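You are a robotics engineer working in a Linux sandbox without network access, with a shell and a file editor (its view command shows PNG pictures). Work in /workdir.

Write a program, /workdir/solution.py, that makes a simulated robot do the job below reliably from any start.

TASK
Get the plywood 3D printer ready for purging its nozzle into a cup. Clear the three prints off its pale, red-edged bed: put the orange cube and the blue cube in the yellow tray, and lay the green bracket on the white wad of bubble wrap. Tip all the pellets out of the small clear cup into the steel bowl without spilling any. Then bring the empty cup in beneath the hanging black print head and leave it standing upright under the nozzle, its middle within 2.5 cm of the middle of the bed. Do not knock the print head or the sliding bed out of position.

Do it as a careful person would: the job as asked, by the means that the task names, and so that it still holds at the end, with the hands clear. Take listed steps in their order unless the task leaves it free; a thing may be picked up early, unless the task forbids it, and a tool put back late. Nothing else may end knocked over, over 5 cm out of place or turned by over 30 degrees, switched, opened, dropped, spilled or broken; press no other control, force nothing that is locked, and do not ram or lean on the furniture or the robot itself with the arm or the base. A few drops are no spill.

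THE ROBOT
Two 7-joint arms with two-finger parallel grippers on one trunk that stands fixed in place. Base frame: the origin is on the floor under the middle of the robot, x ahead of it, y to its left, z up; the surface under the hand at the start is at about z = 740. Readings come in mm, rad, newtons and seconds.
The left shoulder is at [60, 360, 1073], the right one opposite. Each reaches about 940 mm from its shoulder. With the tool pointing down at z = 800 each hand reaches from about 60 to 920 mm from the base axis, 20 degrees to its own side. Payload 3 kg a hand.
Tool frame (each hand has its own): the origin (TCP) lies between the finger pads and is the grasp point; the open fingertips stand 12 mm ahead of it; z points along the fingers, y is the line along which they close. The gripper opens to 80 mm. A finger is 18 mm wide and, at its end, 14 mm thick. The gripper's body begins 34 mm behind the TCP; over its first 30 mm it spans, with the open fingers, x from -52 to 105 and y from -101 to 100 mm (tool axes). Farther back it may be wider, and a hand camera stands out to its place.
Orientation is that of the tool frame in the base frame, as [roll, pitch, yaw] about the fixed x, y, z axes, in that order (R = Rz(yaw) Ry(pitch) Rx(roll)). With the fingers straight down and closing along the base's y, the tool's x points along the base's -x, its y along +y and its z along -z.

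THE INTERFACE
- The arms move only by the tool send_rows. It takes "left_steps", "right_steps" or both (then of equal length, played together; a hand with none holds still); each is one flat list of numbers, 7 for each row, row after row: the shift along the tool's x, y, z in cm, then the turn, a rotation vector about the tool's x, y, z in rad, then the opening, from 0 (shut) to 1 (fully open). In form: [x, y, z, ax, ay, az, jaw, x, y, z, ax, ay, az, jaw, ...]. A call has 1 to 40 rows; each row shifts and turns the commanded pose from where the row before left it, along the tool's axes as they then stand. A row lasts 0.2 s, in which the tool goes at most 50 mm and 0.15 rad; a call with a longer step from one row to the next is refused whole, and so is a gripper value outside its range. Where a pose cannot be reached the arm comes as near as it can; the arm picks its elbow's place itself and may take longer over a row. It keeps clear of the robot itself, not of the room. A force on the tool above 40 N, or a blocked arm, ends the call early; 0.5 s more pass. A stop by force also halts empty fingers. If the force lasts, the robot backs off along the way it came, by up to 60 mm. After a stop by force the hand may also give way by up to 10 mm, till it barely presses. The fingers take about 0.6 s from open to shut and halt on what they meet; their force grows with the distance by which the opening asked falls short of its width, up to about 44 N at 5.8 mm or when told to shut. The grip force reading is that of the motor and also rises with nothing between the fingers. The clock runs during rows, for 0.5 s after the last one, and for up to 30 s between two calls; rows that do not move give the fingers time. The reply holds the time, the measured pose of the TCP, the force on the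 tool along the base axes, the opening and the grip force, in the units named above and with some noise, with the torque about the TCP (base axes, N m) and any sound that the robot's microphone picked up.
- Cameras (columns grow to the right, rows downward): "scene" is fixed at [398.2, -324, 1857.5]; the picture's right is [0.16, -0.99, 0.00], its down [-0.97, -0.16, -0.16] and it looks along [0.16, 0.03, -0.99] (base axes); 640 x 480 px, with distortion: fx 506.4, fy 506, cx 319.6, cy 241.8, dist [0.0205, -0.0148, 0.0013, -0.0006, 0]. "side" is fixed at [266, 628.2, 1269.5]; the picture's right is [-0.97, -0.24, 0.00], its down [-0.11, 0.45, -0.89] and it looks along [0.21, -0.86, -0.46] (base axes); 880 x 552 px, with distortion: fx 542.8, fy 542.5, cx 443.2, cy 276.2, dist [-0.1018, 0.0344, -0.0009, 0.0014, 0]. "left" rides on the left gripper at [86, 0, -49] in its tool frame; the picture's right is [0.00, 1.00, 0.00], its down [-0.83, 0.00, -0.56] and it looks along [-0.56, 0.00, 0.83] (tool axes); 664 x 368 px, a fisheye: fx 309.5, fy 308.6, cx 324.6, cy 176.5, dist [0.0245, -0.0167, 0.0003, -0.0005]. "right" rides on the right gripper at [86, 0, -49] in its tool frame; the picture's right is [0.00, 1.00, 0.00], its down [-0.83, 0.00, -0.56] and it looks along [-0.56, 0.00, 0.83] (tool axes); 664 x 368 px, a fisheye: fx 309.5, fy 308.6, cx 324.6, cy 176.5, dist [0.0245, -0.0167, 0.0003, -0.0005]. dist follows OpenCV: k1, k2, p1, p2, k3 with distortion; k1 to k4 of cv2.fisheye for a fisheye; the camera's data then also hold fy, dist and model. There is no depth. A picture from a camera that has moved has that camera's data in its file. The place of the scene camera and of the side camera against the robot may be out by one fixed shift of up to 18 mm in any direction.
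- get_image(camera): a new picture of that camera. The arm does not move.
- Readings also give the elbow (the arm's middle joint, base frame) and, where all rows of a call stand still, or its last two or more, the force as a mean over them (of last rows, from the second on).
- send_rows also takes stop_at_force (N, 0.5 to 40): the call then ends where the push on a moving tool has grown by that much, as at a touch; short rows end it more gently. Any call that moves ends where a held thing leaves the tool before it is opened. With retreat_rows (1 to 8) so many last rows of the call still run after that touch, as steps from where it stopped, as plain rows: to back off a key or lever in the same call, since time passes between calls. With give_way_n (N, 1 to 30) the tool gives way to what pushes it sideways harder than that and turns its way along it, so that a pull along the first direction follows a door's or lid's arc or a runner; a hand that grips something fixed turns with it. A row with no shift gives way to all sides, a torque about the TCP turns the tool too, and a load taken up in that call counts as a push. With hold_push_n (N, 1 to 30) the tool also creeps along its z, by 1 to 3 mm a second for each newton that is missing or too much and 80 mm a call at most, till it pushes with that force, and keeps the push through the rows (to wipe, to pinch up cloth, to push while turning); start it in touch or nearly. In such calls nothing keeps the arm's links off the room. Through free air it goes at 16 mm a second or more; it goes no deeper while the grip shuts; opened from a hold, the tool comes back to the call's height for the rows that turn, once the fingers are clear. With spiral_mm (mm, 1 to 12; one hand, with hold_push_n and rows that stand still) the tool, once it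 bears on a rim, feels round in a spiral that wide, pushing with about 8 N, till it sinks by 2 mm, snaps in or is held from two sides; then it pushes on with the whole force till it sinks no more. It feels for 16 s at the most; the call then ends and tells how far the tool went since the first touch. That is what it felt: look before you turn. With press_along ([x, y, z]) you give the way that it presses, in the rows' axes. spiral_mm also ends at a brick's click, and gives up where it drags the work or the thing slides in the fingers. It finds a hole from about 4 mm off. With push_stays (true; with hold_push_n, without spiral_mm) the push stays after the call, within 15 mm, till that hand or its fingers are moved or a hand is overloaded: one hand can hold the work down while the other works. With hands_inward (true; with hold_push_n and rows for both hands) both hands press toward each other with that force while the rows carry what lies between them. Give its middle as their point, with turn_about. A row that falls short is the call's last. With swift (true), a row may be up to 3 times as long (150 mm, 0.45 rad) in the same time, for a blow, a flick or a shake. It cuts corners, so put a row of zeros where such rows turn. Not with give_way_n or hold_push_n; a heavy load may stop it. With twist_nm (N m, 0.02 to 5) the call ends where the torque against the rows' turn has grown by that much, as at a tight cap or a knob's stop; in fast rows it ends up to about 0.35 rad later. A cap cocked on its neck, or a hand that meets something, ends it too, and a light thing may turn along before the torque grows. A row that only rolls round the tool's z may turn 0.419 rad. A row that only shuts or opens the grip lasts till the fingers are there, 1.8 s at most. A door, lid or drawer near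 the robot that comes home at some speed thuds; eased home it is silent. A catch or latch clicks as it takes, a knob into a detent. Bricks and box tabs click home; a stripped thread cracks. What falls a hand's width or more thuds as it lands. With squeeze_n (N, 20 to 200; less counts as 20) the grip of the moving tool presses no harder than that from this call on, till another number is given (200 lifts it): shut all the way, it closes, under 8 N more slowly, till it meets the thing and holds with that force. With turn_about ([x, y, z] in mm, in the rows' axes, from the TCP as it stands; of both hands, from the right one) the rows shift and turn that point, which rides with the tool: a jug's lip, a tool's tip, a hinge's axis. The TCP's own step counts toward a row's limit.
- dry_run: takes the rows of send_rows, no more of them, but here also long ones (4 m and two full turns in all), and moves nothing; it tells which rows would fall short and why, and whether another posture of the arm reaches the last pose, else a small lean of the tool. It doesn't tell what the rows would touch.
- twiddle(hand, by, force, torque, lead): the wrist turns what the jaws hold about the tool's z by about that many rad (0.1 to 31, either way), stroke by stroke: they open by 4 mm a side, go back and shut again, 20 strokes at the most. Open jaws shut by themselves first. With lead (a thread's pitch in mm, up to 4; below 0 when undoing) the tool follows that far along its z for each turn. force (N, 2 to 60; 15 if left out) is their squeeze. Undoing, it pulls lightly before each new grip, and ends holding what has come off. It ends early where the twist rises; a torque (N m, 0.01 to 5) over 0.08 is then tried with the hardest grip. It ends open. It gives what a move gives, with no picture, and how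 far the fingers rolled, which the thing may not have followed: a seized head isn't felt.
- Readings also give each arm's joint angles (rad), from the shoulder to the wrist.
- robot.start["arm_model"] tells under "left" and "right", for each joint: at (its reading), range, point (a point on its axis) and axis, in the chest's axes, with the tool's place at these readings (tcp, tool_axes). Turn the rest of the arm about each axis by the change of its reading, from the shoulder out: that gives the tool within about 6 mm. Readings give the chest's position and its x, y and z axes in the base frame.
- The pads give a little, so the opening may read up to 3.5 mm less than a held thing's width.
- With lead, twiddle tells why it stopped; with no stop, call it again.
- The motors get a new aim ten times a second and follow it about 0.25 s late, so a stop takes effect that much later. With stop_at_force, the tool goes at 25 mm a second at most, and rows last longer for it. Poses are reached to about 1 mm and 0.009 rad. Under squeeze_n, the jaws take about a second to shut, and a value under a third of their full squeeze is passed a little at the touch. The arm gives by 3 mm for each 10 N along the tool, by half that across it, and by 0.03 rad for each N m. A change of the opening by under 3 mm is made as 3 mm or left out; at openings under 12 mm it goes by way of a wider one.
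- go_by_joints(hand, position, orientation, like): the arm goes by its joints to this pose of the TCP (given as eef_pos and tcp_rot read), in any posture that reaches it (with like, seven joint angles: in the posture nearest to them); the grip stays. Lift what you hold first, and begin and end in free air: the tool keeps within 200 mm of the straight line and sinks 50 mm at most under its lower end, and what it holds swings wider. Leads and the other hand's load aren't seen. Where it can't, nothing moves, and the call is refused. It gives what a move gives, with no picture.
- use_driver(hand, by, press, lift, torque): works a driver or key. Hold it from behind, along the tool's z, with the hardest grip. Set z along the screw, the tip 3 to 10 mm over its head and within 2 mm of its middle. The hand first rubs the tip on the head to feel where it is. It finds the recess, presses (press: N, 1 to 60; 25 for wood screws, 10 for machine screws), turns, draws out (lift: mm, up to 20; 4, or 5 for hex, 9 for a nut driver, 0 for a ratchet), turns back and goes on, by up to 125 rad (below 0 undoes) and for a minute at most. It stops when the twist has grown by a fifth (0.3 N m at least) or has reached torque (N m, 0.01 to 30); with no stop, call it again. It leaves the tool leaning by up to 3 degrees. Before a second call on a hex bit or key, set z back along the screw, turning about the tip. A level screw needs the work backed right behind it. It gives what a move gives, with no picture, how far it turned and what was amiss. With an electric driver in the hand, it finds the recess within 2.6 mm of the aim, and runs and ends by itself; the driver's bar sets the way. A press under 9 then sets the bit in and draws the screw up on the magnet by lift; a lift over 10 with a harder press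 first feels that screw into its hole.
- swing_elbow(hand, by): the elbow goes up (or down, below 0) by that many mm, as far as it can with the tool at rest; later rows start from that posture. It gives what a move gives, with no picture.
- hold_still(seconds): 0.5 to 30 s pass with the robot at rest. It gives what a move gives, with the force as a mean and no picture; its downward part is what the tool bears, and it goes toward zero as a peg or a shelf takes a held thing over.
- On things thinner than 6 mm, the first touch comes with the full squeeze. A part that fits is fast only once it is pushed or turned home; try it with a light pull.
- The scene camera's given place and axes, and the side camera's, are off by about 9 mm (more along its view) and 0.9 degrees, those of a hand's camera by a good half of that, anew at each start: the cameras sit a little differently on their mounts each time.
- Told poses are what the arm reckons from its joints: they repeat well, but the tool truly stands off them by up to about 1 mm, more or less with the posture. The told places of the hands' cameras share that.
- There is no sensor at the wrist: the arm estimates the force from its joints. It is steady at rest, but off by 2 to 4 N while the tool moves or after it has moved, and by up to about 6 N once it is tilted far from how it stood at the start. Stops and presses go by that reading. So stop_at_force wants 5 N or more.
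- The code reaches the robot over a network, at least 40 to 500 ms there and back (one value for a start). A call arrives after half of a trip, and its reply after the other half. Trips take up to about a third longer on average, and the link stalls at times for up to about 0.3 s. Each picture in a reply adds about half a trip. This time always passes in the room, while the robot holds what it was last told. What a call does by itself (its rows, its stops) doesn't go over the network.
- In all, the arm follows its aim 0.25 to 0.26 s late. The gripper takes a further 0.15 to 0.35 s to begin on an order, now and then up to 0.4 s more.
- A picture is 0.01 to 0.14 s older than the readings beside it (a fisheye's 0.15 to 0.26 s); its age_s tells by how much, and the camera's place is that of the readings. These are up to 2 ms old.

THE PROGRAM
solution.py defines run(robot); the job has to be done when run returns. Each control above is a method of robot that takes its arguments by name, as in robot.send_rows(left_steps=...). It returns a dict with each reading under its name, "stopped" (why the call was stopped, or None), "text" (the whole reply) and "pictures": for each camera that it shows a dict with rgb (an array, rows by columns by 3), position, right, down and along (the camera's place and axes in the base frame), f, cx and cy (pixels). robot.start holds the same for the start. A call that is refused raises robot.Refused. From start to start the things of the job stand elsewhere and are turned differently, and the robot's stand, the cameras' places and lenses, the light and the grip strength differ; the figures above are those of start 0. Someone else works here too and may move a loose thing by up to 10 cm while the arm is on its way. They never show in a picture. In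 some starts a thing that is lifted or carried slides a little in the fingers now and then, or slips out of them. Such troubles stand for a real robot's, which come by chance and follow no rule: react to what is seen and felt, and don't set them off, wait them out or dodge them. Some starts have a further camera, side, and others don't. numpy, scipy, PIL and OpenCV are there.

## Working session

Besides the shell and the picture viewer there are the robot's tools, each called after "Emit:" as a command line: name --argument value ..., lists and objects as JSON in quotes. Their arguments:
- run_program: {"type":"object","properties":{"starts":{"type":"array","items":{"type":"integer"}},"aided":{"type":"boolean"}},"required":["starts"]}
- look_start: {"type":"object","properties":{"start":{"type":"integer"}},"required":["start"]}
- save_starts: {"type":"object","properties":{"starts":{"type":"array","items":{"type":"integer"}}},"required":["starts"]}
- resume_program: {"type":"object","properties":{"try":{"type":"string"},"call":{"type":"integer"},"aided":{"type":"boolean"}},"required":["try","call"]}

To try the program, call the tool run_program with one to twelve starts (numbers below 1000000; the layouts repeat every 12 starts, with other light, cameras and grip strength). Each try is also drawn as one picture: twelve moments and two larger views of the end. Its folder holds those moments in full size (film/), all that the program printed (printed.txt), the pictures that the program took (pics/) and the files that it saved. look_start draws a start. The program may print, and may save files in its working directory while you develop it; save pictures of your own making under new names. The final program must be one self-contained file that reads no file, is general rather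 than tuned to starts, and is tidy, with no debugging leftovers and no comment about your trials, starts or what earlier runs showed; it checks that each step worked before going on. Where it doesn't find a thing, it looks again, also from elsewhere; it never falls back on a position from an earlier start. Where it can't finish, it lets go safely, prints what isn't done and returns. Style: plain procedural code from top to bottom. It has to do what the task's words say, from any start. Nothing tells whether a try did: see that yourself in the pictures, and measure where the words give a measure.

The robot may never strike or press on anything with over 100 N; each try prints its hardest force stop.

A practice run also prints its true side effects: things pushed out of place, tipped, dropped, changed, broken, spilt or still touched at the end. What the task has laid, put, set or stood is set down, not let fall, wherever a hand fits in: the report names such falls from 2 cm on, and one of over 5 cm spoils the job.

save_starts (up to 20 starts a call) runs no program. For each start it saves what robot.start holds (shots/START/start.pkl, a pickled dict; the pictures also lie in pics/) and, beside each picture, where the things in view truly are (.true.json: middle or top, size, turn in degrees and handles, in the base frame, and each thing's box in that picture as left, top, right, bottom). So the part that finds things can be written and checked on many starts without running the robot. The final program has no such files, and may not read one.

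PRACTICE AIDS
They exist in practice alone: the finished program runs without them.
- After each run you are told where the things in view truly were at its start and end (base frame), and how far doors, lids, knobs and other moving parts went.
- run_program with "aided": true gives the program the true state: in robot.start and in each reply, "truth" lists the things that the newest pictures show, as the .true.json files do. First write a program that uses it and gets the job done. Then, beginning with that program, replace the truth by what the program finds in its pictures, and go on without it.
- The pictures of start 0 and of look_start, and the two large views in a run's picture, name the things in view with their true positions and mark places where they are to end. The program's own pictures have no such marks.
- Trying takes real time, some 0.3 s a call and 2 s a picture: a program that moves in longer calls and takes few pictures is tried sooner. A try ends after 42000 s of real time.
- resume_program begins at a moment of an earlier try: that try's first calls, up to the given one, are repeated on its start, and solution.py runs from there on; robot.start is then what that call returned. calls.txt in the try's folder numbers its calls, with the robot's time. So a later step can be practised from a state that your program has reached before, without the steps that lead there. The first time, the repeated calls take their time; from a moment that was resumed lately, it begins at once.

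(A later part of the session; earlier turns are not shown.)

```bash
cd /workdir && cat src/c_vision.py
```

```text
# ---------------------------------------------------------------- seeing

def solid_edges(rings):
    """Short pieces of the edges of a solid between level rings: middle, step, and the normals of both faces."""
    rings, pieces = np.array(rings, float), []
    around, upward = np.roll(rings, -1, 1) - rings, np.diff(rings, axis=0)
    wall, lid = np.cross(around[1:], upward), UP + 0 * rings[:1]
    edges = np.r_[np.stack([rings, around, np.r_[wall, lid], np.r_[-lid, wall]], 2),
                  np.stack([rings[:-1], upward, np.roll(wall, 1, 1), wall], 2)]
    for start, step, one, other in edges.reshape(-1, 4, 3):
        count = int(np.linalg.norm(step) / np.ptp(rings) ** 0.5) + 1
        pieces += [(start + step * (i + 0.5) / count, step / count, one, other) for i in range(count)]
    return np.float32(pieces)


def edges_of(name):
    """The edges of a thing that is given by its sections."""
    rings = []
    for length, width, radius, height in SECTIONS[name]:
        around = np.radians(np.arange(7.5, 360, 15 if radius else 90))
        rings.append([((length / 2 - radius) * np.sign(x) + radius * x,
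                       (width / 2 - radius) * np.sign(y) + radius * y, height)
                      for x, y in zip(np.cos(around), np.sin(around))])
    edges = solid_edges(rings)
    if name == "cup":  # its rim shows all round
        edges[edges[:, 0, 2] == SIZE[name][2], 2:] = UP, -UP
    return edges


def shapes(name):
    """The ways in which a thing can lie, upright first, each as its size, its edges and the way that its top faces."""
    if name == "bracket":  # on its foot, its back, either side or its face
        solid, top = solid_edges([[(x, y, z) for x, y in BRACKET_SIDE] for z in (0, 30)]), (0, 1, 0)
        ways, turns = [], [(90, 90, 0), (-90, 90, -90), (90, 0, 0), (0, 180, 0), (90, 90, 138)]
    else:
        solid, top = edges_of(name), UP
        ways, turns = [(SIZE[name], solid, top)], [(0, -88, 0)] if name == "cup" else []
    corners = solid[:, 0] - solid[:, 1] / 2
    for angles in turns:
        turned = Rotation.from_euler("ZXZ", angles, degrees=True).as_matrix().T
        low, high = (corners @ turned).min(0), (corners @ turned).max(0)
        edges = np.float32(solid @ turned)
        edges[:, 0] -= low + (high - low) * (0.5, 0.5, 0)
        ways.append((tuple((high - low).round()), edges, top @ turned))
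    return ways


def ramp(value, low, high):
    return np.float32(np.clip((value - low) / (high - low), 0, 1))


def take_picture(job):
    """The hand camera's picture and data, with each thing's colour, the edges and what the hand leaves in sight."""
    command(job, "hold_still", seconds=0.5)
    view = dict(job["robot"].get_image(camera="right")["pictures"]["right"])
    view["rgb"] = cv2.GaussianBlur(np.float32(view["rgb"] / job["white"]), (0, 0), 0.7)
    red, green, blue = np.log(view["rgb"] + 5).transpose(2, 0, 1)
    red, blue, light = red - green, blue - green, view["rgb"][..., 2]
    grey = ramp(np.hypot(red, blue), 0.4, 0.2)
    view["colour"] = {"orange cube": ramp(red, 0.45, 0.65) * ramp(blue + 0.3 * red, 0.05, -0.1),
                      "blue cube": ramp(blue - 0.3 * abs(red), 0.1, 0.3),
                      "bracket": ramp(np.maximum(red, blue), -0.08, -0.25),
                      "tray": ramp(blue + 1.7 * abs(red), -0.2, -0.45),
                      "wad": cv2.blur(grey * ramp(light, 60, 100), (9, 9)),
                      "cup": ramp(red - blue, 0.7, 0.35) * ramp(light, 25, 50),
                      "bed": grey * ramp(light, 40, 80),
                      "bowl": grey}

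    slope = cv2.Sobel(view["rgb"], -1, 1, 0, scale=1 / 8) + 1j * cv2.Sobel(view["rgb"], -1, 0, 1, scale=1 / 8)
    doubled = (slope ** 2).mean(2)  # the same for a rising and a falling slope, and so for both sides of a line
    around = 3 * cv2.GaussianBlur((abs(slope) ** 2).mean(2), (0, 0), 4) + 1
    view["edges"] = cv2.GaussianBlur(np.dstack([doubled.real, doubled.imag]), (0, 0), 1) / around[..., None]

    row, column = np.indices(light.shape)
    right, down = (column - view["cx"]) / view["f"], (row - view["cy"]) / view["fy"]
    angle, (eye, axes), (tcp, hand) = np.hypot(right, down), camera_pose(job, view), tool(job)
    rays = np.dstack([right * np.sinc(angle / np.pi), down * np.sinc(angle / np.pi), np.cos(angle)]) @ axes.T
    view["open"] = np.float32(angle * view["f"] < 0.49 * light.shape[1])
    for ball in finger_balls(job["width"]) + load_balls(job):
        middle = tcp + hand @ ball[:3] - eye
        view["open"][rays @ middle > np.sqrt(middle @ middle - ball[3] ** 2)] = 0
    view["open"] = cv2.erode(view["open"], np.ones((5, 5)), borderValue=0)
    return view


def camera_pose(job, view):
    """The camera's place and axes, put right by how it was found to sit on its mount."""
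    axes = Rotation.from_matrix(np.transpose([view["right"], view["down"], view["along"]]))
    shift, twist = job["mount"][:3], Rotation.from_rotvec(job["mount"][3:], degrees=True)
    return view["position"] + axes.apply(shift), (axes * twist).as_matrix()


def project(view, rays):
    """Where rays, in the camera's axes, meet the fisheye picture. A pixel is written as column + row * 1j."""
    across = rays[..., 0] + 1j * rays[..., 1]
    angle = np.arctan2(abs(across), rays[..., 2])
    stretch = np.polyval(np.float32([*view["dist"][::-1], 1]), np.minimum(angle, 1.2) ** 2)
    spot = across / (abs(across) + 1e-6) * angle * stretch
    return view["cx"] + view["f"] * spot.real + 1j * (view["cy"] + view["fy"] * spot.imag)


def sample(image, pixels):
    return cv2.remap(image, np.float32(pixels.real), np.float32(pixels.imag), cv2.INTER_LINEAR)


def outline(job, view, edges, at, turn):
    """For rows of places of a solid: the pixels of its edges, their outward normals and their share of its outline."""
    eye, axes = camera_pose(job, view)
    turned = Rotation.from_euler("z", turn[:, None], degrees=True).as_matrix()
    rays = edges[:, 0] + np.float32((at - eye)[:, None] @ turned)
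    to_camera = np.float32(turned.transpose(0, 2, 1) @ axes)
    one, other = np.einsum("nmi,mki->knm", rays, edges[:, 2:])
    pixels = project(view, rays @ to_camera)
    along = project(view, (rays + edges[:, 1] / 10) @ to_camera) - pixels + 1e-6
    share = abs(along) * (one * other < 0) + 1e-12
    return pixels, 1j * along / abs(along) * np.sign(other), share / share.sum(1, keepdims=True)


def contrast(view, name, pixels, normals):
    """How much these pixels look like the border of a thing, up to about 1."""
    edge = sample(view["edges"], pixels)
    edge = edge[..., 0] * (normals ** 2).real + edge[..., 1] * (normals ** 2).imag
    if name == "cup":
        return np.tanh(2.5 * edge)
    colour, across = view["colour"][name], normals * (8 if name == "wad" else 2.5)
    step = sample(colour, pixels - across) - sample(colour, pixels + across)
    return step if name == "wad" else 0.7 * step + 0.35 * edge


def match(job, view, name, edges, at, turn):
    """How well a picture shows a thing at each of these places, and how much of its outline is in sight."""
    pixels, normals, share = outline(job, view, edges, at, turn)
    middle, colour = (pixels * share).sum(1, keepdims=True), view["colour"][name]
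    inside, outside = (sample(colour, middle + (pixels - middle) * part) for part in (0.7, 1.25))
    fit = 0.75 * contrast(view, name, pixels, normals) + 0.25 * inside - 0.1 * outside
    share = share * sample(view["open"], pixels)
    return (share * fit).sum(1) / (share.sum(1) + 1e-6), share.sum(1)


def best_match(job, views, name, edges, place, seeds):
    """Search from seeds for the place that matches the first view best; the other views may speak for it too.

    place(settings) gives places, turns and the doubt in each. The best place and turn come back, and their cost.
    """
    def cost(rows):
        at, turn, doubt = place(rows)
        fit, in_sight = np.stack([match(job, view, name, edges, at, turn) for view in views], 1)
        gain, far = (fit - 0.4) * np.sqrt(in_sight), np.linalg.norm([view["position"] - at for view in views], axis=2)
        return doubt - gain[0] - ramp(gain[0], 0, 0.05) * (over(gain, 0) * 0.5 * far[0] / far)[1:].sum(0)

    stride = 8 + edges[:, 0, 0].max() / 5
    best = evolve(cost, np.c_[seeds, np.zeros(len(seeds))], np.array([stride, stride, 40, 0.08]), 16, 160)[0]
    best, least = evolve(cost, best[None], np.array([1.5, 1.5, 4, 0.02]), 12, 40)
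    return *place(best[None])[:2], least


def resting_height(job, name, x, y):
    """The height of what a thing would rest on at these places."""
    height = np.full(len(x), TABLE)
    supports = furniture(job)[:1] if name == "cup" else []
    if name in PRINTS:
        supports = [box for box in furniture(job) if box[2] + box[5] / 2 < BED + 20]
        supports += [(*under["at"] + UP * FLOOR[other], *SIZE[other][:2], 0, under["turn"], 20)
                     for other, under in job["things"].items() if other in FLOOR]
    for box in supports:
        height = np.where(gap(box, x, y, box[2]) <= 0, np.maximum(height, box[2] + box[5] / 2), height)
    return height


def locate(job, view, name):
    """Where a thing is, with the best views that show it there; None if this view does not show it."""
    (eye, axes), last, boxes = camera_pose(job, view), job["things"].get(name), obstacles(job, name)
    views = [view] + (last["views"] if last else [])

    def place(rows):
        at = np.c_[rows[:, :2], resting_height(job, name, *rows[:, :2].T)]
        # From close by, a print's size in the picture tells whether it lies higher or lower than that.
        nearer = np.clip(rows[:, 3], -0.4, 0.4) * (name in PRINTS) * (np.linalg.norm(at - eye, axis=1) < 300)
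        return at + (eye - at) * nearer[:, None], rows[:, 2], np.minimum(abs(nearer) * 10, 0.2)

    def possible(middles):
        sight = middles + (eye - middles) * np.linspace(0, 0.9, 12)[:, None, None] ** 2
        steep = np.linalg.norm(eye - middles, axis=1) < np.maximum(2.5 * (eye - middles)[:, 2], 200)
        return steep & (free_space(boxes[boxes[:, 3:6].max(1) > 62], sight, TABLE).min(1) > -6)

    if known(job, name):
        seeds = last["at"] + RANDOM.uniform(-120, 120, (3000, 3))
    else:
        seeds = from_bed(job, *RANDOM.uniform((TABLE_FRONT - 20, -300), (160, 700), (30000, 2)).T)
    seeds[:, 2] = resting_height(job, name, *seeds[:, :2].T) + SIZE[name][2] / 2
    seeds = seeds[sample(view["colour"][name] * view["open"], project(view, (seeds - eye) @ axes))[:, 0] > 0.5]
    seeds = seeds[possible(seeds)]
    if not len(seeds):
        return None
    seeds = RANDOM.normal(np.resize(seeds, (2500, 3)), (3, 3, 360))  # from here on, the third column is the turn
    if last:
        spread = RANDOM.uniform(0, 1, (300, 1)) ** 2 * (15, 15, 40)
        seeds = np.r_[seeds, RANDOM.normal([*last["at"][:2], last["turn"]], spread)]
    ways = shapes(name)[:1] if name == "cup" and name not in job["slipped"] else shapes(name)
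    found = [(*best_match(job, views, name, way[1], place, seeds), *way) for way in ways]
    at, turn, _, size, edges, top = min(found, key=lambda one: one[2] + 0.1 * (one[3] != SIZE[name]))
    fit, in_sight = np.hstack([match(job, one, name, edges, at, turn) for one in views])
    expected = last is not None and np.linalg.norm(at[0] - last["at"]) < 15
    job["last fit"] = at[0], turn[0], size, fit, in_sight, expected  # DEV
    least_fit, least_sight = (0.45, 0.3) if expected else (0.65, 0.8)
    if fit[0] < least_fit or in_sight[0] < least_sight or not possible(at + UP * size[2] / 2)[0]:
        return None
    worth = fit * in_sight / [np.linalg.norm(one["position"] - at[0]) for one in views]
    views = [views[i] for i in np.argsort(-worth) if fit[i] >= 0.45]
    return dict(at=at[0], turn=turn[0], size=size, top=level(turn[0], *top[:2]) + UP * top[2], views=views[:3])


def look(job):
    """Bring the places of the things up to date from a picture; give the names of those that it shows."""
    job["view"], seen = take_picture(job), set()
    for name in ("tray", "wad", "bowl", "cup", *PRINTS):
        thing = name != job["held"] and locate(job, job["view"], name)
        if thing:
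            job["things"][name] = thing
            seen.add(name)
    return seen


def flecks(job, middle, radius):
    """How strongly the newest picture is flecked with green and purple within a ball, as it is by pellets."""
    view, (eye, axes) = job["view"], camera_pose(job, job["view"])
    tint, points = np.log(view["rgb"] + 20) @ np.float32([-50, 100, -50]), RANDOM.uniform(-1, 1, (4000, 3))
    rays = middle + radius * points[np.linalg.norm(points, axis=1) < 1] - eye
    flecked = abs(cv2.GaussianBlur(tint, (0, 0), 4) - cv2.GaussianBlur(tint, (0, 0), 10))
    return np.percentile(sample(flecked, project(view, rays @ axes)), 92)


def letter_on(job, view, cube, face):
    """How much a face of a cube looks like the Z that marks its top, and with how many pixels to the mm it shows."""
    (eye, axes), middle = camera_pose(job, view), cube["at"] + (UP + face) * cube["size"][2] / 2
    across = np.cross(UP, face) + level(cube["turn"], face[2])
    down, right = np.mgrid[-13:13.1:0.5, -13:13.1:0.5][..., None]
    pixels = project(view, (middle + right * across + down * np.cross(across, face) - eye) @ axes)
    letter = cv2.polylines(np.ones((37, 37), np.float32), [np.int32([(8, 5), (28, 5), (8, 31), (28, 31)])], False, 0, 3)
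    patch, letter = sample(view["rgb"], pixels).max(2), cv2.GaussianBlur(letter, (0, 0), 1.5)
    likeness = max(cv2.matchTemplate(patch, np.rot90(letter, turns), cv2.TM_CCOEFF_NORMED).max() for turns in (0, 1))
    detail = view["f"] * face @ (eye - middle) / ((eye - middle) ** 2).sum()
    return likeness, detail * sample(view["open"], pixels).min()


def locate_bed(job):
    """Find the bed's pale square, and take its colour as white. Tell whether it is to be seen."""
    def place(rows):
        return np.c_[rows[:, :2], BED + 200 * np.clip(rows[:, 3], -0.1, 0.1)], wrap(rows[:, 2], 90), 0.0

    view, edges = take_picture(job), edges_of("bed")
    seeds = RANDOM.uniform((450, -850, -20), (1050, 150, 20), (6000, 3))
    at, turn, _ = best_match(job, [view], "bed", edges, place, seeds)
    if min(match(job, view, "bed", edges, at, turn)) < 0.55:
        return False
    pixels = outline(job, view, edges * 0.8, at, turn)[0]
    white = job["white"] * np.median(sample(view["rgb"], pixels)[sample(view["open"], pixels) > 0], 0)
    job.update(bed=dict(at=np.r_[at[0, :2], BED], turn=turn[0]), white=white / white.mean())
    return True


def calibrate(job, views):
    """Fit the bed's place and the camera's seat on its mount to the bed's border in several views."""
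    edges = edges_of("bed")

    def border(settings):
        job.update(mount=settings[:6], bed=dict(at=np.r_[settings[6:8], BED], turn=settings[8]))
        return [outline(job, view, edges, job["bed"]["at"][None], settings[8:]) for view in views]

    def misses(settings):
        off = [((now[0][0] - mark) / normal).real[clear] for now, (mark, normal, clear) in zip(border(settings), marks)]
        return np.concatenate([*off, settings[:3] / 10, settings[3:6]])

    def slopes(settings):
        return np.transpose([(misses(settings + step) - misses(settings - step)) / 0.2 for step in 0.1 * np.eye(9)])

    settings = np.r_[job["mount"], job["bed"]["at"][:2], job["bed"]["turn"]]
    for reach in 24, 8, 3:
        marks, shifts = [], np.arange(-reach, reach, 0.2)
        for view, (pixels, normals, share) in zip(views, border(settings)):
            across = pixels + normals * shifts[:, None]
            fit = contrast(view, "bed", across, normals) * sample(view["open"], across)
            clear = (fit.max(0) > 0.7) & (share[0] > 1e-6)
            marks.append((pixels[0] + normals[0] * shifts[fit.argmax(0)], normals[0], clear))
        settings = least_squares(misses, settings, slopes, loss="cauchy", f_scale=reach / 5).x
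    if (abs(misses(settings)) < 1).sum() < 20 * len(views):
        raise RuntimeError("the views of the bed do not agree")
```

```bash
cd /workdir && cat src/d_job.py
```

```text
# ---------------------------------------------------------------- looking for things

def look_at(job, place, distance, leeway=30, headings=(0, 720), side=UP):
    """Look at a place from about that distance and that side; give the names of what the hand camera sees."""
    beside_cup = job["held"] == "cup"

    def poses(heading, pitch, lean, far, across, back):
        axes = attitude(heading, pitch, lean)
        back, aside = np.radians(back), np.radians(across + np.sign(across) * 25 * beside_cup)
        sight = np.c_[-np.sin(back) * np.cos(aside), np.sin(aside), np.cos(back) * np.cos(aside)]
        sight = np.einsum("nij,nj->ni", axes, sight)
        cost = (over(np.degrees(np.arccos(-sight @ side)), leeway) / 15) ** 2 + (far - 1) ** 2
        cost += free_space(furniture(job), place - sight * np.reshape((30, 60, 90), (3, 1, 1)), TABLE).min(1) < 8
        tcp = place - sight * distance * far[:, None] - axes @ CAMERA
        return [(tcp, axes)], cost + (lean / 60) ** 2 + (across / 60) ** 2 + (over(880, tcp[:, 2]) / 20) ** 2

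    if job["held"] is None:
        set_fingers(job, 80)
    ranges = [headings, (-15, 0 if beside_cup else 55), (-15, 15), (0.7, 1.3), (-15, 15), (24, 38)]
    load = [*load_balls(job), (0, 0, 0, 30, 60)]  # with more room round the fingertips
    travel(job, choose_posture(job, poses, ranges, obstacles(job), job["width"], load, 250)[0])
    return look(job)


def survey(job):
    """Take the hand well clear, and look the whole table over from there."""
    def poses(heading, pitch, x, y):
        tcp = job["bed"]["at"] + np.c_[x - 290, y + 260, 0 * x + 250]
        return [(tcp, attitude(heading, pitch))], ((heading - 180) ** 2 + x ** 2 + y ** 2) / 200 ** 2

    set_fingers(job, 80)
    ranges = [(170, 190), (18, 24), (-40, 40), (-40, 40)]
    travel(job, choose_posture(job, poses, ranges, obstacles(job), 80, (), 100)[0])
    look(job)


def find_bed(job):
    """Find the bed, turning the hand for other views if need be; then measure it from two more sides."""
    first = joints(job)
    for roll in 0.5, -0.5, 0:
        if locate_bed(job):
            break
        swing(job, first + roll * np.eye(7)[6])
    else:
        raise RuntimeError("it is not to be seen")
    look(job)
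    views = [job["view"]]
    for x, y, distance, headings in (-20, 0, 250, (30, 110)), (-70, -30, 160, (240, 340)):
        look_at(job, from_bed(job, x, y), distance, 35, headings)
        views.append(job["view"])
        calibrate(job, views)


def find_things(job):
    survey(job)
    for name in SIZE:
        find(job, name)


def known(job, name):
    return name in job["things"] and bool(job["things"][name]["views"])


def find(job, name):
    """Make sure that a thing's place is known: look where it last was, then over the bed and the table."""
    places = [job["things"][name]["at"]] * 2 if name in job["things"] else []
    places += [from_bed(job, x, y) - UP * z for x, y, z in
               ((-330, 330, 72), (-330, 560, 72), (-20, 0, 0), (-380, 40, 50),
                (-190, 120, 72), (-230, -60, 72), (-80, 240, 72))]
    for count, place in enumerate(places * 2):
        if known(job, name):
            return
        try:
            look_at(job, place, (280, 200)[count % 2], (20, 40)[count // len(places)])
        except RuntimeError as trouble:
            print(f"Looking for the {name}: {trouble}.")
    if not known(job, name):
        raise RuntimeError(f"the {name} is nowhere to be seen")


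def sides_to_raise(job, name):
    """The side that a fallen thing has its top on, if any; for a cube whose Z is hidden, all, the least seen first."""
    find(job, name)
    thing = job["things"][name]
    if name in ("bracket", "cup"):
        return [side_toward(thing, thing["top"])] if thing["top"][2] < 0.5 else []
    views = list(thing["views"])
    for count in range(6):
        faces = np.r_[[UP], level(thing["turn"] % 90 + np.arange(0, 360, 90), 1)]
        likeness, detail = np.transpose([[letter_on(job, view, thing, face) for face in faces] for view in views])
        likeness, detail = (likeness * (detail > 0.5)).max(1), detail.max(1)
        if likeness.max() > 0.7:
            return [faces[likeness.argmax()]] if likeness.argmax() else []
        if count == 0 or count < len(faces) and detail[count] < 0.6:
            side = (UP + faces[count]) / np.linalg.norm(UP + faces[count])
            if name in look_at(job, thing["at"] + UP * thing["size"][2] / 2, 190, 15, side=side):
                thing, views = job["things"][name], views + [job["view"]]
            elif count == 0:
                thing["views"] = []
                raise RuntimeError(f"the {name} is not where it was")
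    return list(faces[1 + np.argsort(detail[1:])])


def side_toward(thing, way):
    """The normal of that side of a thing which faces most nearly this way."""
    return max(level(thing["turn"] + np.arange(0, 360, 90), 1), key=way.dot)


def symmetry(job, name):
    """The turn after which a thing looks the same again, as it now lies."""
    return SYMMETRY[name] if job["things"][name]["size"] == SIZE[name] else 360


def approach(job, name, plan, tolerance):
    """Go to the last posture of plan() and look; plan anew as long as the thing is not where it was taken to be.

    The planned joint angles come back, with the thing's shift since they were planned.
    """
    held = job["held"]
    for _ in range(5):
        find(job, name)
        if job["held"] != held:
            raise RuntimeError(f"the {held} is no longer in the hand")
        before, q = job["things"][name], plan()
        travel(job, q[-1])
        if name not in look(job):
            job["things"][name]["views"] = []
            continue
        now = job["things"][name]
        shift, turned = now["at"] - before["at"], wrap(now["turn"] - before["turn"], symmetry(job, name))
        if np.linalg.norm(shift) < tolerance and abs(turned) < 10 and now["size"] == before["size"]:
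            return q, shift
    raise RuntimeError(f"the place of the {name} stays unsure")


# ---------------------------------------------------------------- handling things

def opening_for(thing):
    return min(thing["size"][0] + 24, 80)


def plan_grasp(job, name):
    """Joint angles from the grasp of a thing back to a pose clear above it."""
    thing, boxes = job["things"][name], obstacles(job, name)
    size, turn = thing["size"], thing["turn"]
    by_rim = name == "cup" and size == SIZE[name]
    heights = (31, 36) if name == "cup" else (LOWEST, size[2] + 4)

    def poses(heading, pitch, lean, height, slant):
        askew, hold, cost = wrap(heading - turn - 90, min(symmetry(job, name), 180)), thing["at"], 0.05 * slant ** 2
        if by_rim:
            # With the camera's side low, raising it later tips the cup away from the hand's body.
            hold, cost = hold + level(heading, 4), cost + ((pitch + 48) / 20) ** 2
        else:
            cost += (lean / 20) ** 2 + (pitch / 130) ** 2 + ((height - heights[0]) / 20) ** 2
        if name == "bracket":
            # It is taken by the edges of its upright plate or, where there is no room for that, by the plate's top.
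            by_top = (abs(askew) > 50) & (size[2] >= 40)
            askew, height = np.where(by_top, wrap(askew, 90), askew), np.where(by_top, size[2] + 2, height)
            hold = hold + level(turn, 0, np.where(by_top, size[1] / 2 - 2, 15 * (size[1] < 50)))
            # Where the wad lies close to the shoulder, a slanted hand spares the arm a tight fold there.
            reach = np.linalg.norm((job["things"]["wad"]["at"] - job["arm"]["point"][0])[:2])
            fold = np.interp(reach, (260, 330), (1.5, 0.25))
            cost += 0.5 * by_top + (askew / 28) ** 6 + fold * over(1, abs(pitch) / 28) ** 2
        way_out = 50 * (UP - level(heading, np.tan(np.radians(pitch * slant))))
        passing = free_space(boxes, thing["at"] + way_out / 2, thing["at"][2])
        cost += np.tanh((askew / 25) ** 2) + (over(np.hypot(*size[:2]) / 2 - 8 * (name == "cup"), passing) / 10) ** 2
        axes = attitude(heading, pitch, lean)
        return [(hold + UP * height[:, None] + way_out * part, axes) for part in (0, 0.45, 1)], cost

    ranges = [(-52, -25), (0, 0), (64, 64)] if by_rim else [(-32, 62), (-22, 22), heights]
    return choose_posture(job, poses, [(0, 720), *ranges, (0, 1)], boxes, opening_for(thing))


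def plan_roll(job, name, side):
    """The same for a thing that is to come up with this side: the hand leans toward it, to lean the other way later."""
    thing = job["things"][name]
    side = side_toward(thing, side)
    along, low, high = {"bracket": (-13, LOWEST, 24), "cup": (22, 34, 35)}.get(name, (4, LOWEST, 24))
    hold, bearing = thing["at"] + side * along, np.degrees(np.arctan2(side[1], side[0]))

    def poses(further, height):
        axes = attitude(bearing + 180 * (further > 0), further + np.where(further > 0, 44, -20))
        cost = ((16 - abs(further)) / 30) ** 2 + ((height - low) / 20) ** 2
        return [(hold + UP * (height[:, None] + lift), axes) for lift in (0, 22, 50)], cost

    return choose_posture(job, poses, [(-16, 16), (low, high)], obstacles(job, name), opening_for(thing))


def can_roll(job, name, side):
    try:
        plan_roll(job, name, side)
    except RuntimeError:
        return False
    return True


def pick(job, name, side=None):
    """Grasp a thing and lift it. If a side is given, it is to be set down with that side up."""
    def plan():
        set_fingers(job, opening_for(job["things"][name]))
        return plan_grasp(job, name) if side is None else plan_roll(job, name, side)

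    narrowest, squeeze = (55, 20) if name == "cup" else (2, 200)
    q, shift = approach(job, name, plan, 5)
    thing, target, above = job["things"][name], forward(job["arm"], q)[0][0] + shift, tool(job)[0]
    if np.linalg.norm(shift) > 2:
        slide(job, above + shift)
    slide(job, target, 5, stop_at_force=10)
    reached = np.linalg.norm(tool(job)[0] - target) < 6
    if reached:
        set_fingers(job, 0, squeeze_n=squeeze)
    if not reached or not narrowest < job["width"] < opening_for(thing) - 6:
        set_fingers(job, min(opening_for(thing) + 4, 80))
        slide(job, above, 10)
        thing["views"] = []
        raise RuntimeError("the grasp missed" if reached else "the fingers met something")
    tcp, axes = tool(job)
    # A thing that lies flat against the pads has turned with them; one that is held by its corners has not.
    kept = (1, job["width"] > thing["size"][0] + 1.5, 1)
    top, under_weight = UP, thing["at"] + level(thing["turn"], 0, 7 * (name == "bracket"))
    if side is not None:
        top = side_toward(thing, side)
        under_weight = thing["at"] + (UP * thing["size"][2] - top * SIZE[name][2]) / 2
    upward = top @ axes * kept
    job.update({"held": name, "held width": job["width"], "upward": upward / np.linalg.norm(upward),
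                "foot": (under_weight - tcp) @ axes * (1, name == "bracket", 1),
                "facing": level(thing["turn"], 1) @ axes})
    job["set down"].discard(name)
    slide(job, above, 8)


def plan_setting(job, middle, turn, reach, most_tilt=20, headings=(0, 720)):
    """Joint angles from setting the held thing down, within reach (x, y) of middle, back to a pose above."""
    size, boxes, upward = job["things"][job["held"]]["size"], obstacles(job), job["upward"]
    pitch, lean = np.degrees([np.arcsin(upward[0]), np.arctan2(-upward[1], -upward[2])])
    radius = size[0] / 2 if job["held"] == "cup" else np.hypot(*size[:2]) / 2

    def poses(heading, tilt, x, y):
        axes, spot = attitude(heading, pitch + tilt, lean), middle + level(turn, x, y)
        tcp = spot + UP * size[1] / 2 * abs(np.sin(np.radians(tilt)))[:, None] - axes @ job["foot"]
        tcp[:, 2] = np.maximum(tcp[:, 2], middle[2] + LOWEST)
        cost = 0.6 * (tilt / most_tilt) ** 2 + 0.1 * (x / reach[0]) ** 2 + 0.1 * (y / reach[1]) ** 2
        cost += (over(radius + 14, free_space(boxes, spot + UP * 10, middle[2])) / 10) ** 2
        cost += (over(job["bed"]["at"][0] + TABLE_FRONT + 45, spot[:, 0]) / 30) ** 2
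        return [(tcp + UP * height, axes) for height in (0, 25, 55)], cost

    tilts = (0, 0) if job["held"] == "cup" else (-most_tilt, most_tilt)
    ranges = [headings, tilts, (-reach[0], reach[0]), (-reach[1], reach[1])]
    return choose_posture(job, poses, ranges, boxes, min(job["width"] + 18, 80))


def set_down(job, target):
    """Lower the TCP to target, or till the held thing touches; let go, rise and look at it."""
    name, above = job["held"], tool(job)[0]
    if not slide(job, target + UP * 14, 5, stop_at_force=9):
        slide(job, target, 2, stop_at_force=7)
    tcp, axes = tool(job)
    # A thing that has slid down in the fingers touches early, but not by more than they overlapped it.
    if tcp[2] - target[2] > job["things"][name]["size"][2] + axes[2] @ job["foot"] + 14:
        slide(job, above, 10)
        raise RuntimeError("something is in the way")
    job["held"], facing = None, axes @ job["facing"]
    job["things"][name].update(at=tcp + axes @ job["foot"], turn=np.degrees(np.arctan2(facing[1], facing[0])), views=[])
    job["set down"].add(name)
    set_fingers(job, min(job["width"] + 18, 80))
    slide(job, np.r_[tcp[:2], above[2]], 10)
    if name == "cup" or name not in look(job):
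        look_at(job, job["things"][name]["at"] + UP * SIZE[name][2] / 2, 200, 20)
    find(job, name)


def put(job, middle, reach, *limits):
    """Carry the held thing to a place within reach (x, y) of middle, and set it down."""
    q = plan_setting(job, middle, job["bed"]["turn"], reach, *limits)
    travel(job, q[-1])
    set_down(job, forward(job["arm"], q)[0][0])


def put_aside(job):
    """Set whatever is still held down on a free spot of the table."""
    if job["held"]:
        put(job, np.r_[from_bed(job, -290, 380)[:2], TABLE], (140, 200), 60)


def lies_on(job, name, support):
    if not (known(job, name) and support in job["things"]):
        return False
    thing, under = job["things"][name], job["things"][support]
    offset = level(-under["turn"], *(thing["at"] - under["at"])[:2])
    return all(abs(offset[:2]) < np.array(under["size"][:2]) / 2 - 12)


def stand_up(job, name):
    """If a thing has fallen over, bring it back on to its foot on the bed, by a quarter turn at a time."""
    for _ in range(6):
        headings = (0, 720)
        if job["held"] is None:
            sides = sides_to_raise(job, name)
            if not sides:
                return
            side = next((side for side in sides if can_roll(job, name, side)), None)
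            pick(job, name, side)
            if side is None:  # there is no room to roll it where it lay: put it with that side toward the open front
                across = tool(job)[1][:, 1]
                headings = np.add((230, 290), np.degrees(np.arctan2(np.cross(sides[0], across)[2], sides[0] @ across)))
        put(job, from_bed(job, -70), (20, 80), 26, headings)
    raise RuntimeError(f"the {name} does not come upright")


def clear_print(job, name, support):
    """Take a print to the tray or the wad, and see that it lies there."""
    def plan():
        under, limits = job["things"][support], ((55, 25), 20) if support == "tray" else ((12, 2), 4)
        return plan_setting(job, under["at"] + UP * FLOOR[support], under["turn"], *limits)

    if job["held"] is None:
        find(job, support)
        find(job, name)
        attempt(job, f"Righting the {name}", 3, stand_up, name)
    if job["held"] is None:
        if name in job["set down"] and lies_on(job, name, support):
            return
        pick(job, name)
    q, shift = approach(job, support, plan, 8)
    set_down(job, forward(job["arm"], q)[0][0] + shift)
    if not lies_on(job, name, support):
        raise RuntimeError(f"the {name} has not come to lie on the {support}")


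def plan_pour(job):
    """Joint angles from the cup fully tipped over the bowl back to a pose beside the bowl that shows it."""
    bowl, upward = job["things"]["bowl"]["at"] + UP * SIZE["bowl"][2], job["upward"]
    pitch = np.degrees(np.arctan2(upward[0], -upward[2])) + 8 * job["poured"]  # a second pour is steeper
    lip = job["foot"] + upward * SIZE["cup"][2] + np.cross((0, 1, 0), upward) * SIZE["cup"][0] / 2

    def poses(heading, higher, side):
        stops = []
        for tipped, height, aside in POUR[::-1]:
            axes = attitude(heading, pitch + tipped)
            over_bowl = bowl + level(heading, 15, aside * np.sign(side)) + UP * (height + higher[:, None])
            stops.append((over_bowl - axes @ lip, axes))
        return stops, (higher / 25) ** 2

    ranges = [(0, 720), (0, 35), (-1, 1)]
    return choose_posture(job, poses, ranges, obstacles(job), job["width"], load_balls(job), 300)


def pour(job):
    """Tip the pellets into the bowl, and see that none is left in the cup."""
    if job["held"] is None:
        for name in "bowl", "cup":
            if name not in look_at(job, job["things"][name]["at"] + UP * 40, 230):
                job["things"][name]["views"] = []
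                find(job, name)
        pick(job, "cup")
    q = approach(job, "bowl", lambda: plan_pour(job), 6)[0]
    beside, _, above, *tipping = q[::-1]
    for posture in above, tipping[0]:
        swing(job, posture)
    for start, end in zip(tipping, tipping[1:]):
        swing(job, (start + end) / 2)
        swing(job, end)
    command(job, "hold_still", seconds=1.5)
    job["poured"] = True
    for posture in tipping[1], above, beside:
        swing(job, posture)
    look(job)
    tcp, axes = tool(job)
    if flecks(job, tcp + axes @ (job["foot"] + 18 * job["upward"]), 19) > 0.45:
        raise RuntimeError("there are still pellets in the cup")
    if flecks(job, job["things"]["bowl"]["at"] + UP * 8, 30) < 4:
        raise RuntimeError("no pellets are to be seen in the bowl")
    job["emptied"] = True


def cup_stands(job):
    cup = job["things"].get("cup")
    return known(job, "cup") and cup["top"][2] > 0.5 and np.linalg.norm(cup["at"] - job["bed"]["at"]) < 19


def stand_cup(job):
    """Stand the cup under the nozzle, which hangs a little before the bed's middle, and see that it is there."""
    if job["held"] is None:
        stand_up(job, "cup")
        if cup_stands(job):
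            return
        pick(job, "cup")
    put(job, from_bed(job, -5), (1, 1))
    if not cup_stands(job):
        raise RuntimeError("the cup does not stand in the middle of the bed")


# ---------------------------------------------------------------- the job

def attempt(job, what, tries, step, *arguments):
    """Do a step, and again while it goes wrong. Tell whether it worked."""
    for _ in range(tries):
        try:
            step(job, *arguments)
            return True
        except RuntimeError as trouble:
            print(f"{what}: {trouble}.")
    return False


def undone(job):
    steps = [f"{name} to the {support}" for name, support in PRINTS.items() if not lies_on(job, name, support)]
    return steps + ["pellets into the bowl"] * (not job["emptied"]) + ["cup under the nozzle"] * (not cup_stands(job))


def do_steps(job):
    """Go through the steps in their order, as far as they work; what is found done is passed over."""
    for name, support in PRINTS.items():
        if not attempt(job, f"Clearing the {name}", 5, clear_print, name, support):
            if not attempt(job, "Letting go", 3, put_aside):
                return
    if all(lies_on(job, *pair) for pair in PRINTS.items()) and (job["emptied"] or attempt(job, "Pouring", 4, pour)):
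        attempt(job, "Standing the cup", 5, stand_cup)


def run(robot):
    job = {"robot": robot, "reply": robot.start, "arm": arm_model(robot.start, "right"), "things": {}, "held": None,
           "opening": 80.0, "width": robot.start["right_gripper_width"], "white": np.ones(3), "mount": np.zeros(6),
           "set down": set(), "slipped": set(), "poured": False, "emptied": False}
    if (attempt(job, "Making room", 2, make_room) and attempt(job, "Finding the bed", 3, find_bed)
            and attempt(job, "Finding the things", 2, find_things)):
        # A further round is for a print that the others had hemmed in, or for what someone has moved since.
        for _ in range(3):
            do_steps(job)
            clear = attempt(job, "Letting go", 3, put_aside) and attempt(job, "Withdrawing", 2, survey)
            if not (clear and undone(job)):
                break
    print("Not done: " + "; ".join(undone(job)) if undone(job) else "Done.")
```

```bash
cd /workdir && ls runs/019_start42 | head; grep -n -m5 -i "hardest\|stopped" runs/019_start42/log.txt | cut -c1-500; wc -l runs/019_start42/log.txt; cat runs/019_start42/printed.txt | cut -c1-200 | head -40
```

```text
calls.txt
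film
film.png
log.txt
meta.pkl
pics
printed.txt
solution.py
1052:1732.0 #765 go_b [546.3, -274.5, 919.1] w79.4 F[1.7, -0.5, 0.3] q[2.23, -0.15, -2.09, 2.42, -0.09, 0.63, 1.11] dev elbow 15 wrist 22 stopped (right hand): the arm was blocked (upper arm on something outside); the commanded pose is now the measured one
1053:1729.1 #765 go_by_joints stopped (right hand): the arm was blocked (upper arm on something outside); the commanded pose is now the measured one [546.3, -274.5, 919.1] [1.7, -0.5, 0.3] 79.4 {'the right upper arm leant on something, up to 121 N': '', 'hardest press of base, trunk or arm so far': '119 N'}
1056:1736.1 #766 go_b [545.9, -274.2, 918.7] w79.4 F[0.9, -0.9, -0.1] q[2.23, -0.15, -2.09, 2.42, -0.1, 0.63, 1.12] dev elbow 35 wrist 29 stopped (right hand): the arm was blocked (upper arm on something outside); the commanded pose is now the measured one
1057:1732.0 #766 go_by_joints stopped (right hand): the arm was blocked (upper arm on something outside); the commanded pose is now the measured one [545.9, -274.2, 918.7] [0.9, -0.9, -0.1] 79.4 {'the right upper arm leant on something, up to 71 N': '', 'hardest press of base, trunk or arm so far': '119 N'}
1060:1736.1 #767 go_by_joints None [592.2, -259.8, 994.4] [1.8, -0.6, 0.1] 79.4 {'the right upper arm leant on something, up to 56 N': '', 'hardest press of base, trunk or arm so far': '119 N'}
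1830 runs/019_start42/log.txt
277.7 #2 send_rows None [551.4, -171.8, 892.9] [0.5, 0.4, 0.5] 79.4 {'heard': 'thud'}
290.6 MOVED cup [543.0, -178.0, 872.0] 145.0 -> [582.0, -162.0, 770.0] 110.0 88 tcp [ 420. -259. 1120.]
317.1 bed [ 745.3 -406.   812. ] -0.1 [ 5.9 -5.8 -1.3 -0.2  0.2 -0.2]
      #31 saw bracket [-407.  -80.  740.] 99  fit 0.72/1.00 err [ -6. -57. -65.] -4
327.6 cup truly {'name': 'pellet cup', 'centre': [582.0, -162.0, 770.0], 'size': [64.0, 62.0, 80.0], 'yaw': 110.0, 'tilt': 88, 'foot_top_z': [724.0, 816.0]}
327.6 sides cup [[-1.0, -0.3, 0.0]] [63. 82. 63.] true tilt 88
390.9 lies cup [682.0, -408.0, 852.0] 180
      #78 saw cup [-93.  97. 812.] 91 [63. 82. 63.] fit 0.69/1.00 err [-30.  99.   0.] 0
      #78 saw bracket [-403.  -24.  807.] 102  fit 0.92/1.00 err [-3. -1.  2.] -1
405.6 sides cup [[-1.0, -0.0, 0.0]] [63. 82. 63.] true tilt 180
Standing the cup: the cup is nowhere to be seen.
Standing the cup: the cup is nowhere to be seen.
Standing the cup: the cup is nowhere to be seen.
      #340 saw cup [-95. 105. 812.] 92 [63. 82. 63.] fit 0.64/1.00 err [-32. 107.   0.] 0
907.4 sides cup [[-1.0, -0.0, 0.0]] [63. 82. 63.] true tilt 180
      #390 saw cup [-96. 117. 812.] 90 [63. 82. 63.] fit 0.81/0.74 err [-32. 119.   0.] 0
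      #438 saw cup [-96. 120. 812.] 90 [63. 82. 63.] fit 0.85/0.69 err [-32. 122.   0.] 0
Standing the cup: the cup is nowhere to be seen.
      #572 saw cup [-120.   96.  812.] -1 [63. 82. 63.] fit 0.66/0.99 err [-57.  99.   0.] 0
1366.4 sides cup [[0.0, 1.0, 0.0]] [63. 82. 63.] true tilt 180
      #661 saw cup [-115.   92.  812.] -1 [63. 82. 63.] fit 0.62/1.00 err [-51.  94.   0.] -0
      #674 saw cup [-93.  98. 812.] 91 [63. 82. 63.] fit 0.65/1.00 err [-30. 100.   0.] -0
1729.1 765 dev elbow 15 wrist 22 [2.43, -0.17, -2.32, 2.42, -0.01, 0.58, 1.25] [2.234, -0.154, -2.087, 2.421, -0.091, 0.634, 1.114]
1729.1 #765 go_by_joints stopped (right hand): the arm was blocked (upper arm on something outside); the commanded pose is now the measured one [546.3, -274.5, 919.1] [1.7, -0.5, 0.3] 79.4 {'the right
Looking for the cup: the arm was stopped (stopped (right hand): the arm was blocked (upper arm on something outside); the commanded pose is now the measured one).
1732.0 766 dev elbow 35 wrist 29 [1.96, -0.05, -1.8, 2.42, -0.17, 0.69, 0.86] [2.234, -0.152, -2.086, 2.423, -0.096, 0.632, 1.115]
1732.0 #766 go_by_joints stopped (right hand): the arm was blocked (upper arm on something outside); the commanded pose is now the measured one [545.9, -274.2, 918.7] [0.9, -0.9, -0.1] 79.4 {'the righ
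Looking for the cup: the arm was stopped (stopped (right hand): the arm was blocked (upper arm on something outside); the commanded pose is now the measured one).
1736.1 #767 go_by_joints None [592.2, -259.8, 994.4] [1.8, -0.6, 0.1] 79.4 {'the right upper arm leant on something, up to 56 N': '', 'hardest press of base, trunk or arm so far': '119 N'}
1737.8 #768 go_by_joints None [621.8, -238.0, 1013.5] [0.6, 0.1, 0.5] 79.4 {'hardest press of base, trunk or arm so far': '119 N'}
1739.5 #769 go_by_joints None [643.0, -213.5, 970.6] [0.5, -0.8, 0.3] 79.4 {'hardest press of base, trunk or arm so far': '119 N'}
1741.1 #770 go_by_joints None [648.7, -194.1, 882.9] [1.9, 0.5, 1.0] 79.4 {'hardest press of base, trunk or arm so far': '119 N'}
1742.8 #771 hold_still None [648.0, -194.4, 882.5] [1.2, 0.6, 0.1] 79.4 {'hardest press of base, trunk or arm so far': '119 N'}
1743.9 #773 go_by_joints None [617.3, -247.8, 949.4] [2.1, -0.2, -0.1] 79.4 {'hardest press of base, trunk or arm so far': '119 N'}
1748.0 #774 go_by_joints None [626.6, -269.5, 917.1] [1.3, -0.6, 0.1] 79.4 {'hardest press of base, trunk or arm so far': '119 N'}
1749.8 #775 go_by_joints None [635.8, -282.0, 896.7] [0.6, 0.1, 0.5] 79.4 {'hardest press of base, trunk or arm so far': '119 N'}
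1751.7 #776 hold_still None [635.9, -281.9, 896.8] [0.8, 0.1, 0.5] 79.4 {'hardest press of base, trunk or arm so far': '119 N'}
1752.9 #778 go_by_joints None [624.5, -280.8, 897.4] [1.2, -0.1, 0.7] 79.4 {'hardest press of base, trunk or arm so far': '119 N'}
1756.0 #779 go_by_joints None [618.4, -278.0, 925.5] [1.4, -0.9, 0.0] 79.4 {'hardest press of base, trunk or arm so far': '119 N'}
1757.9 #780 go_by_joints None [615.2, -278.2, 975.5] [0.4, -0.2, -0.7] 79.4 {'hardest press of base, trunk or arm so far': '119 N'}
```

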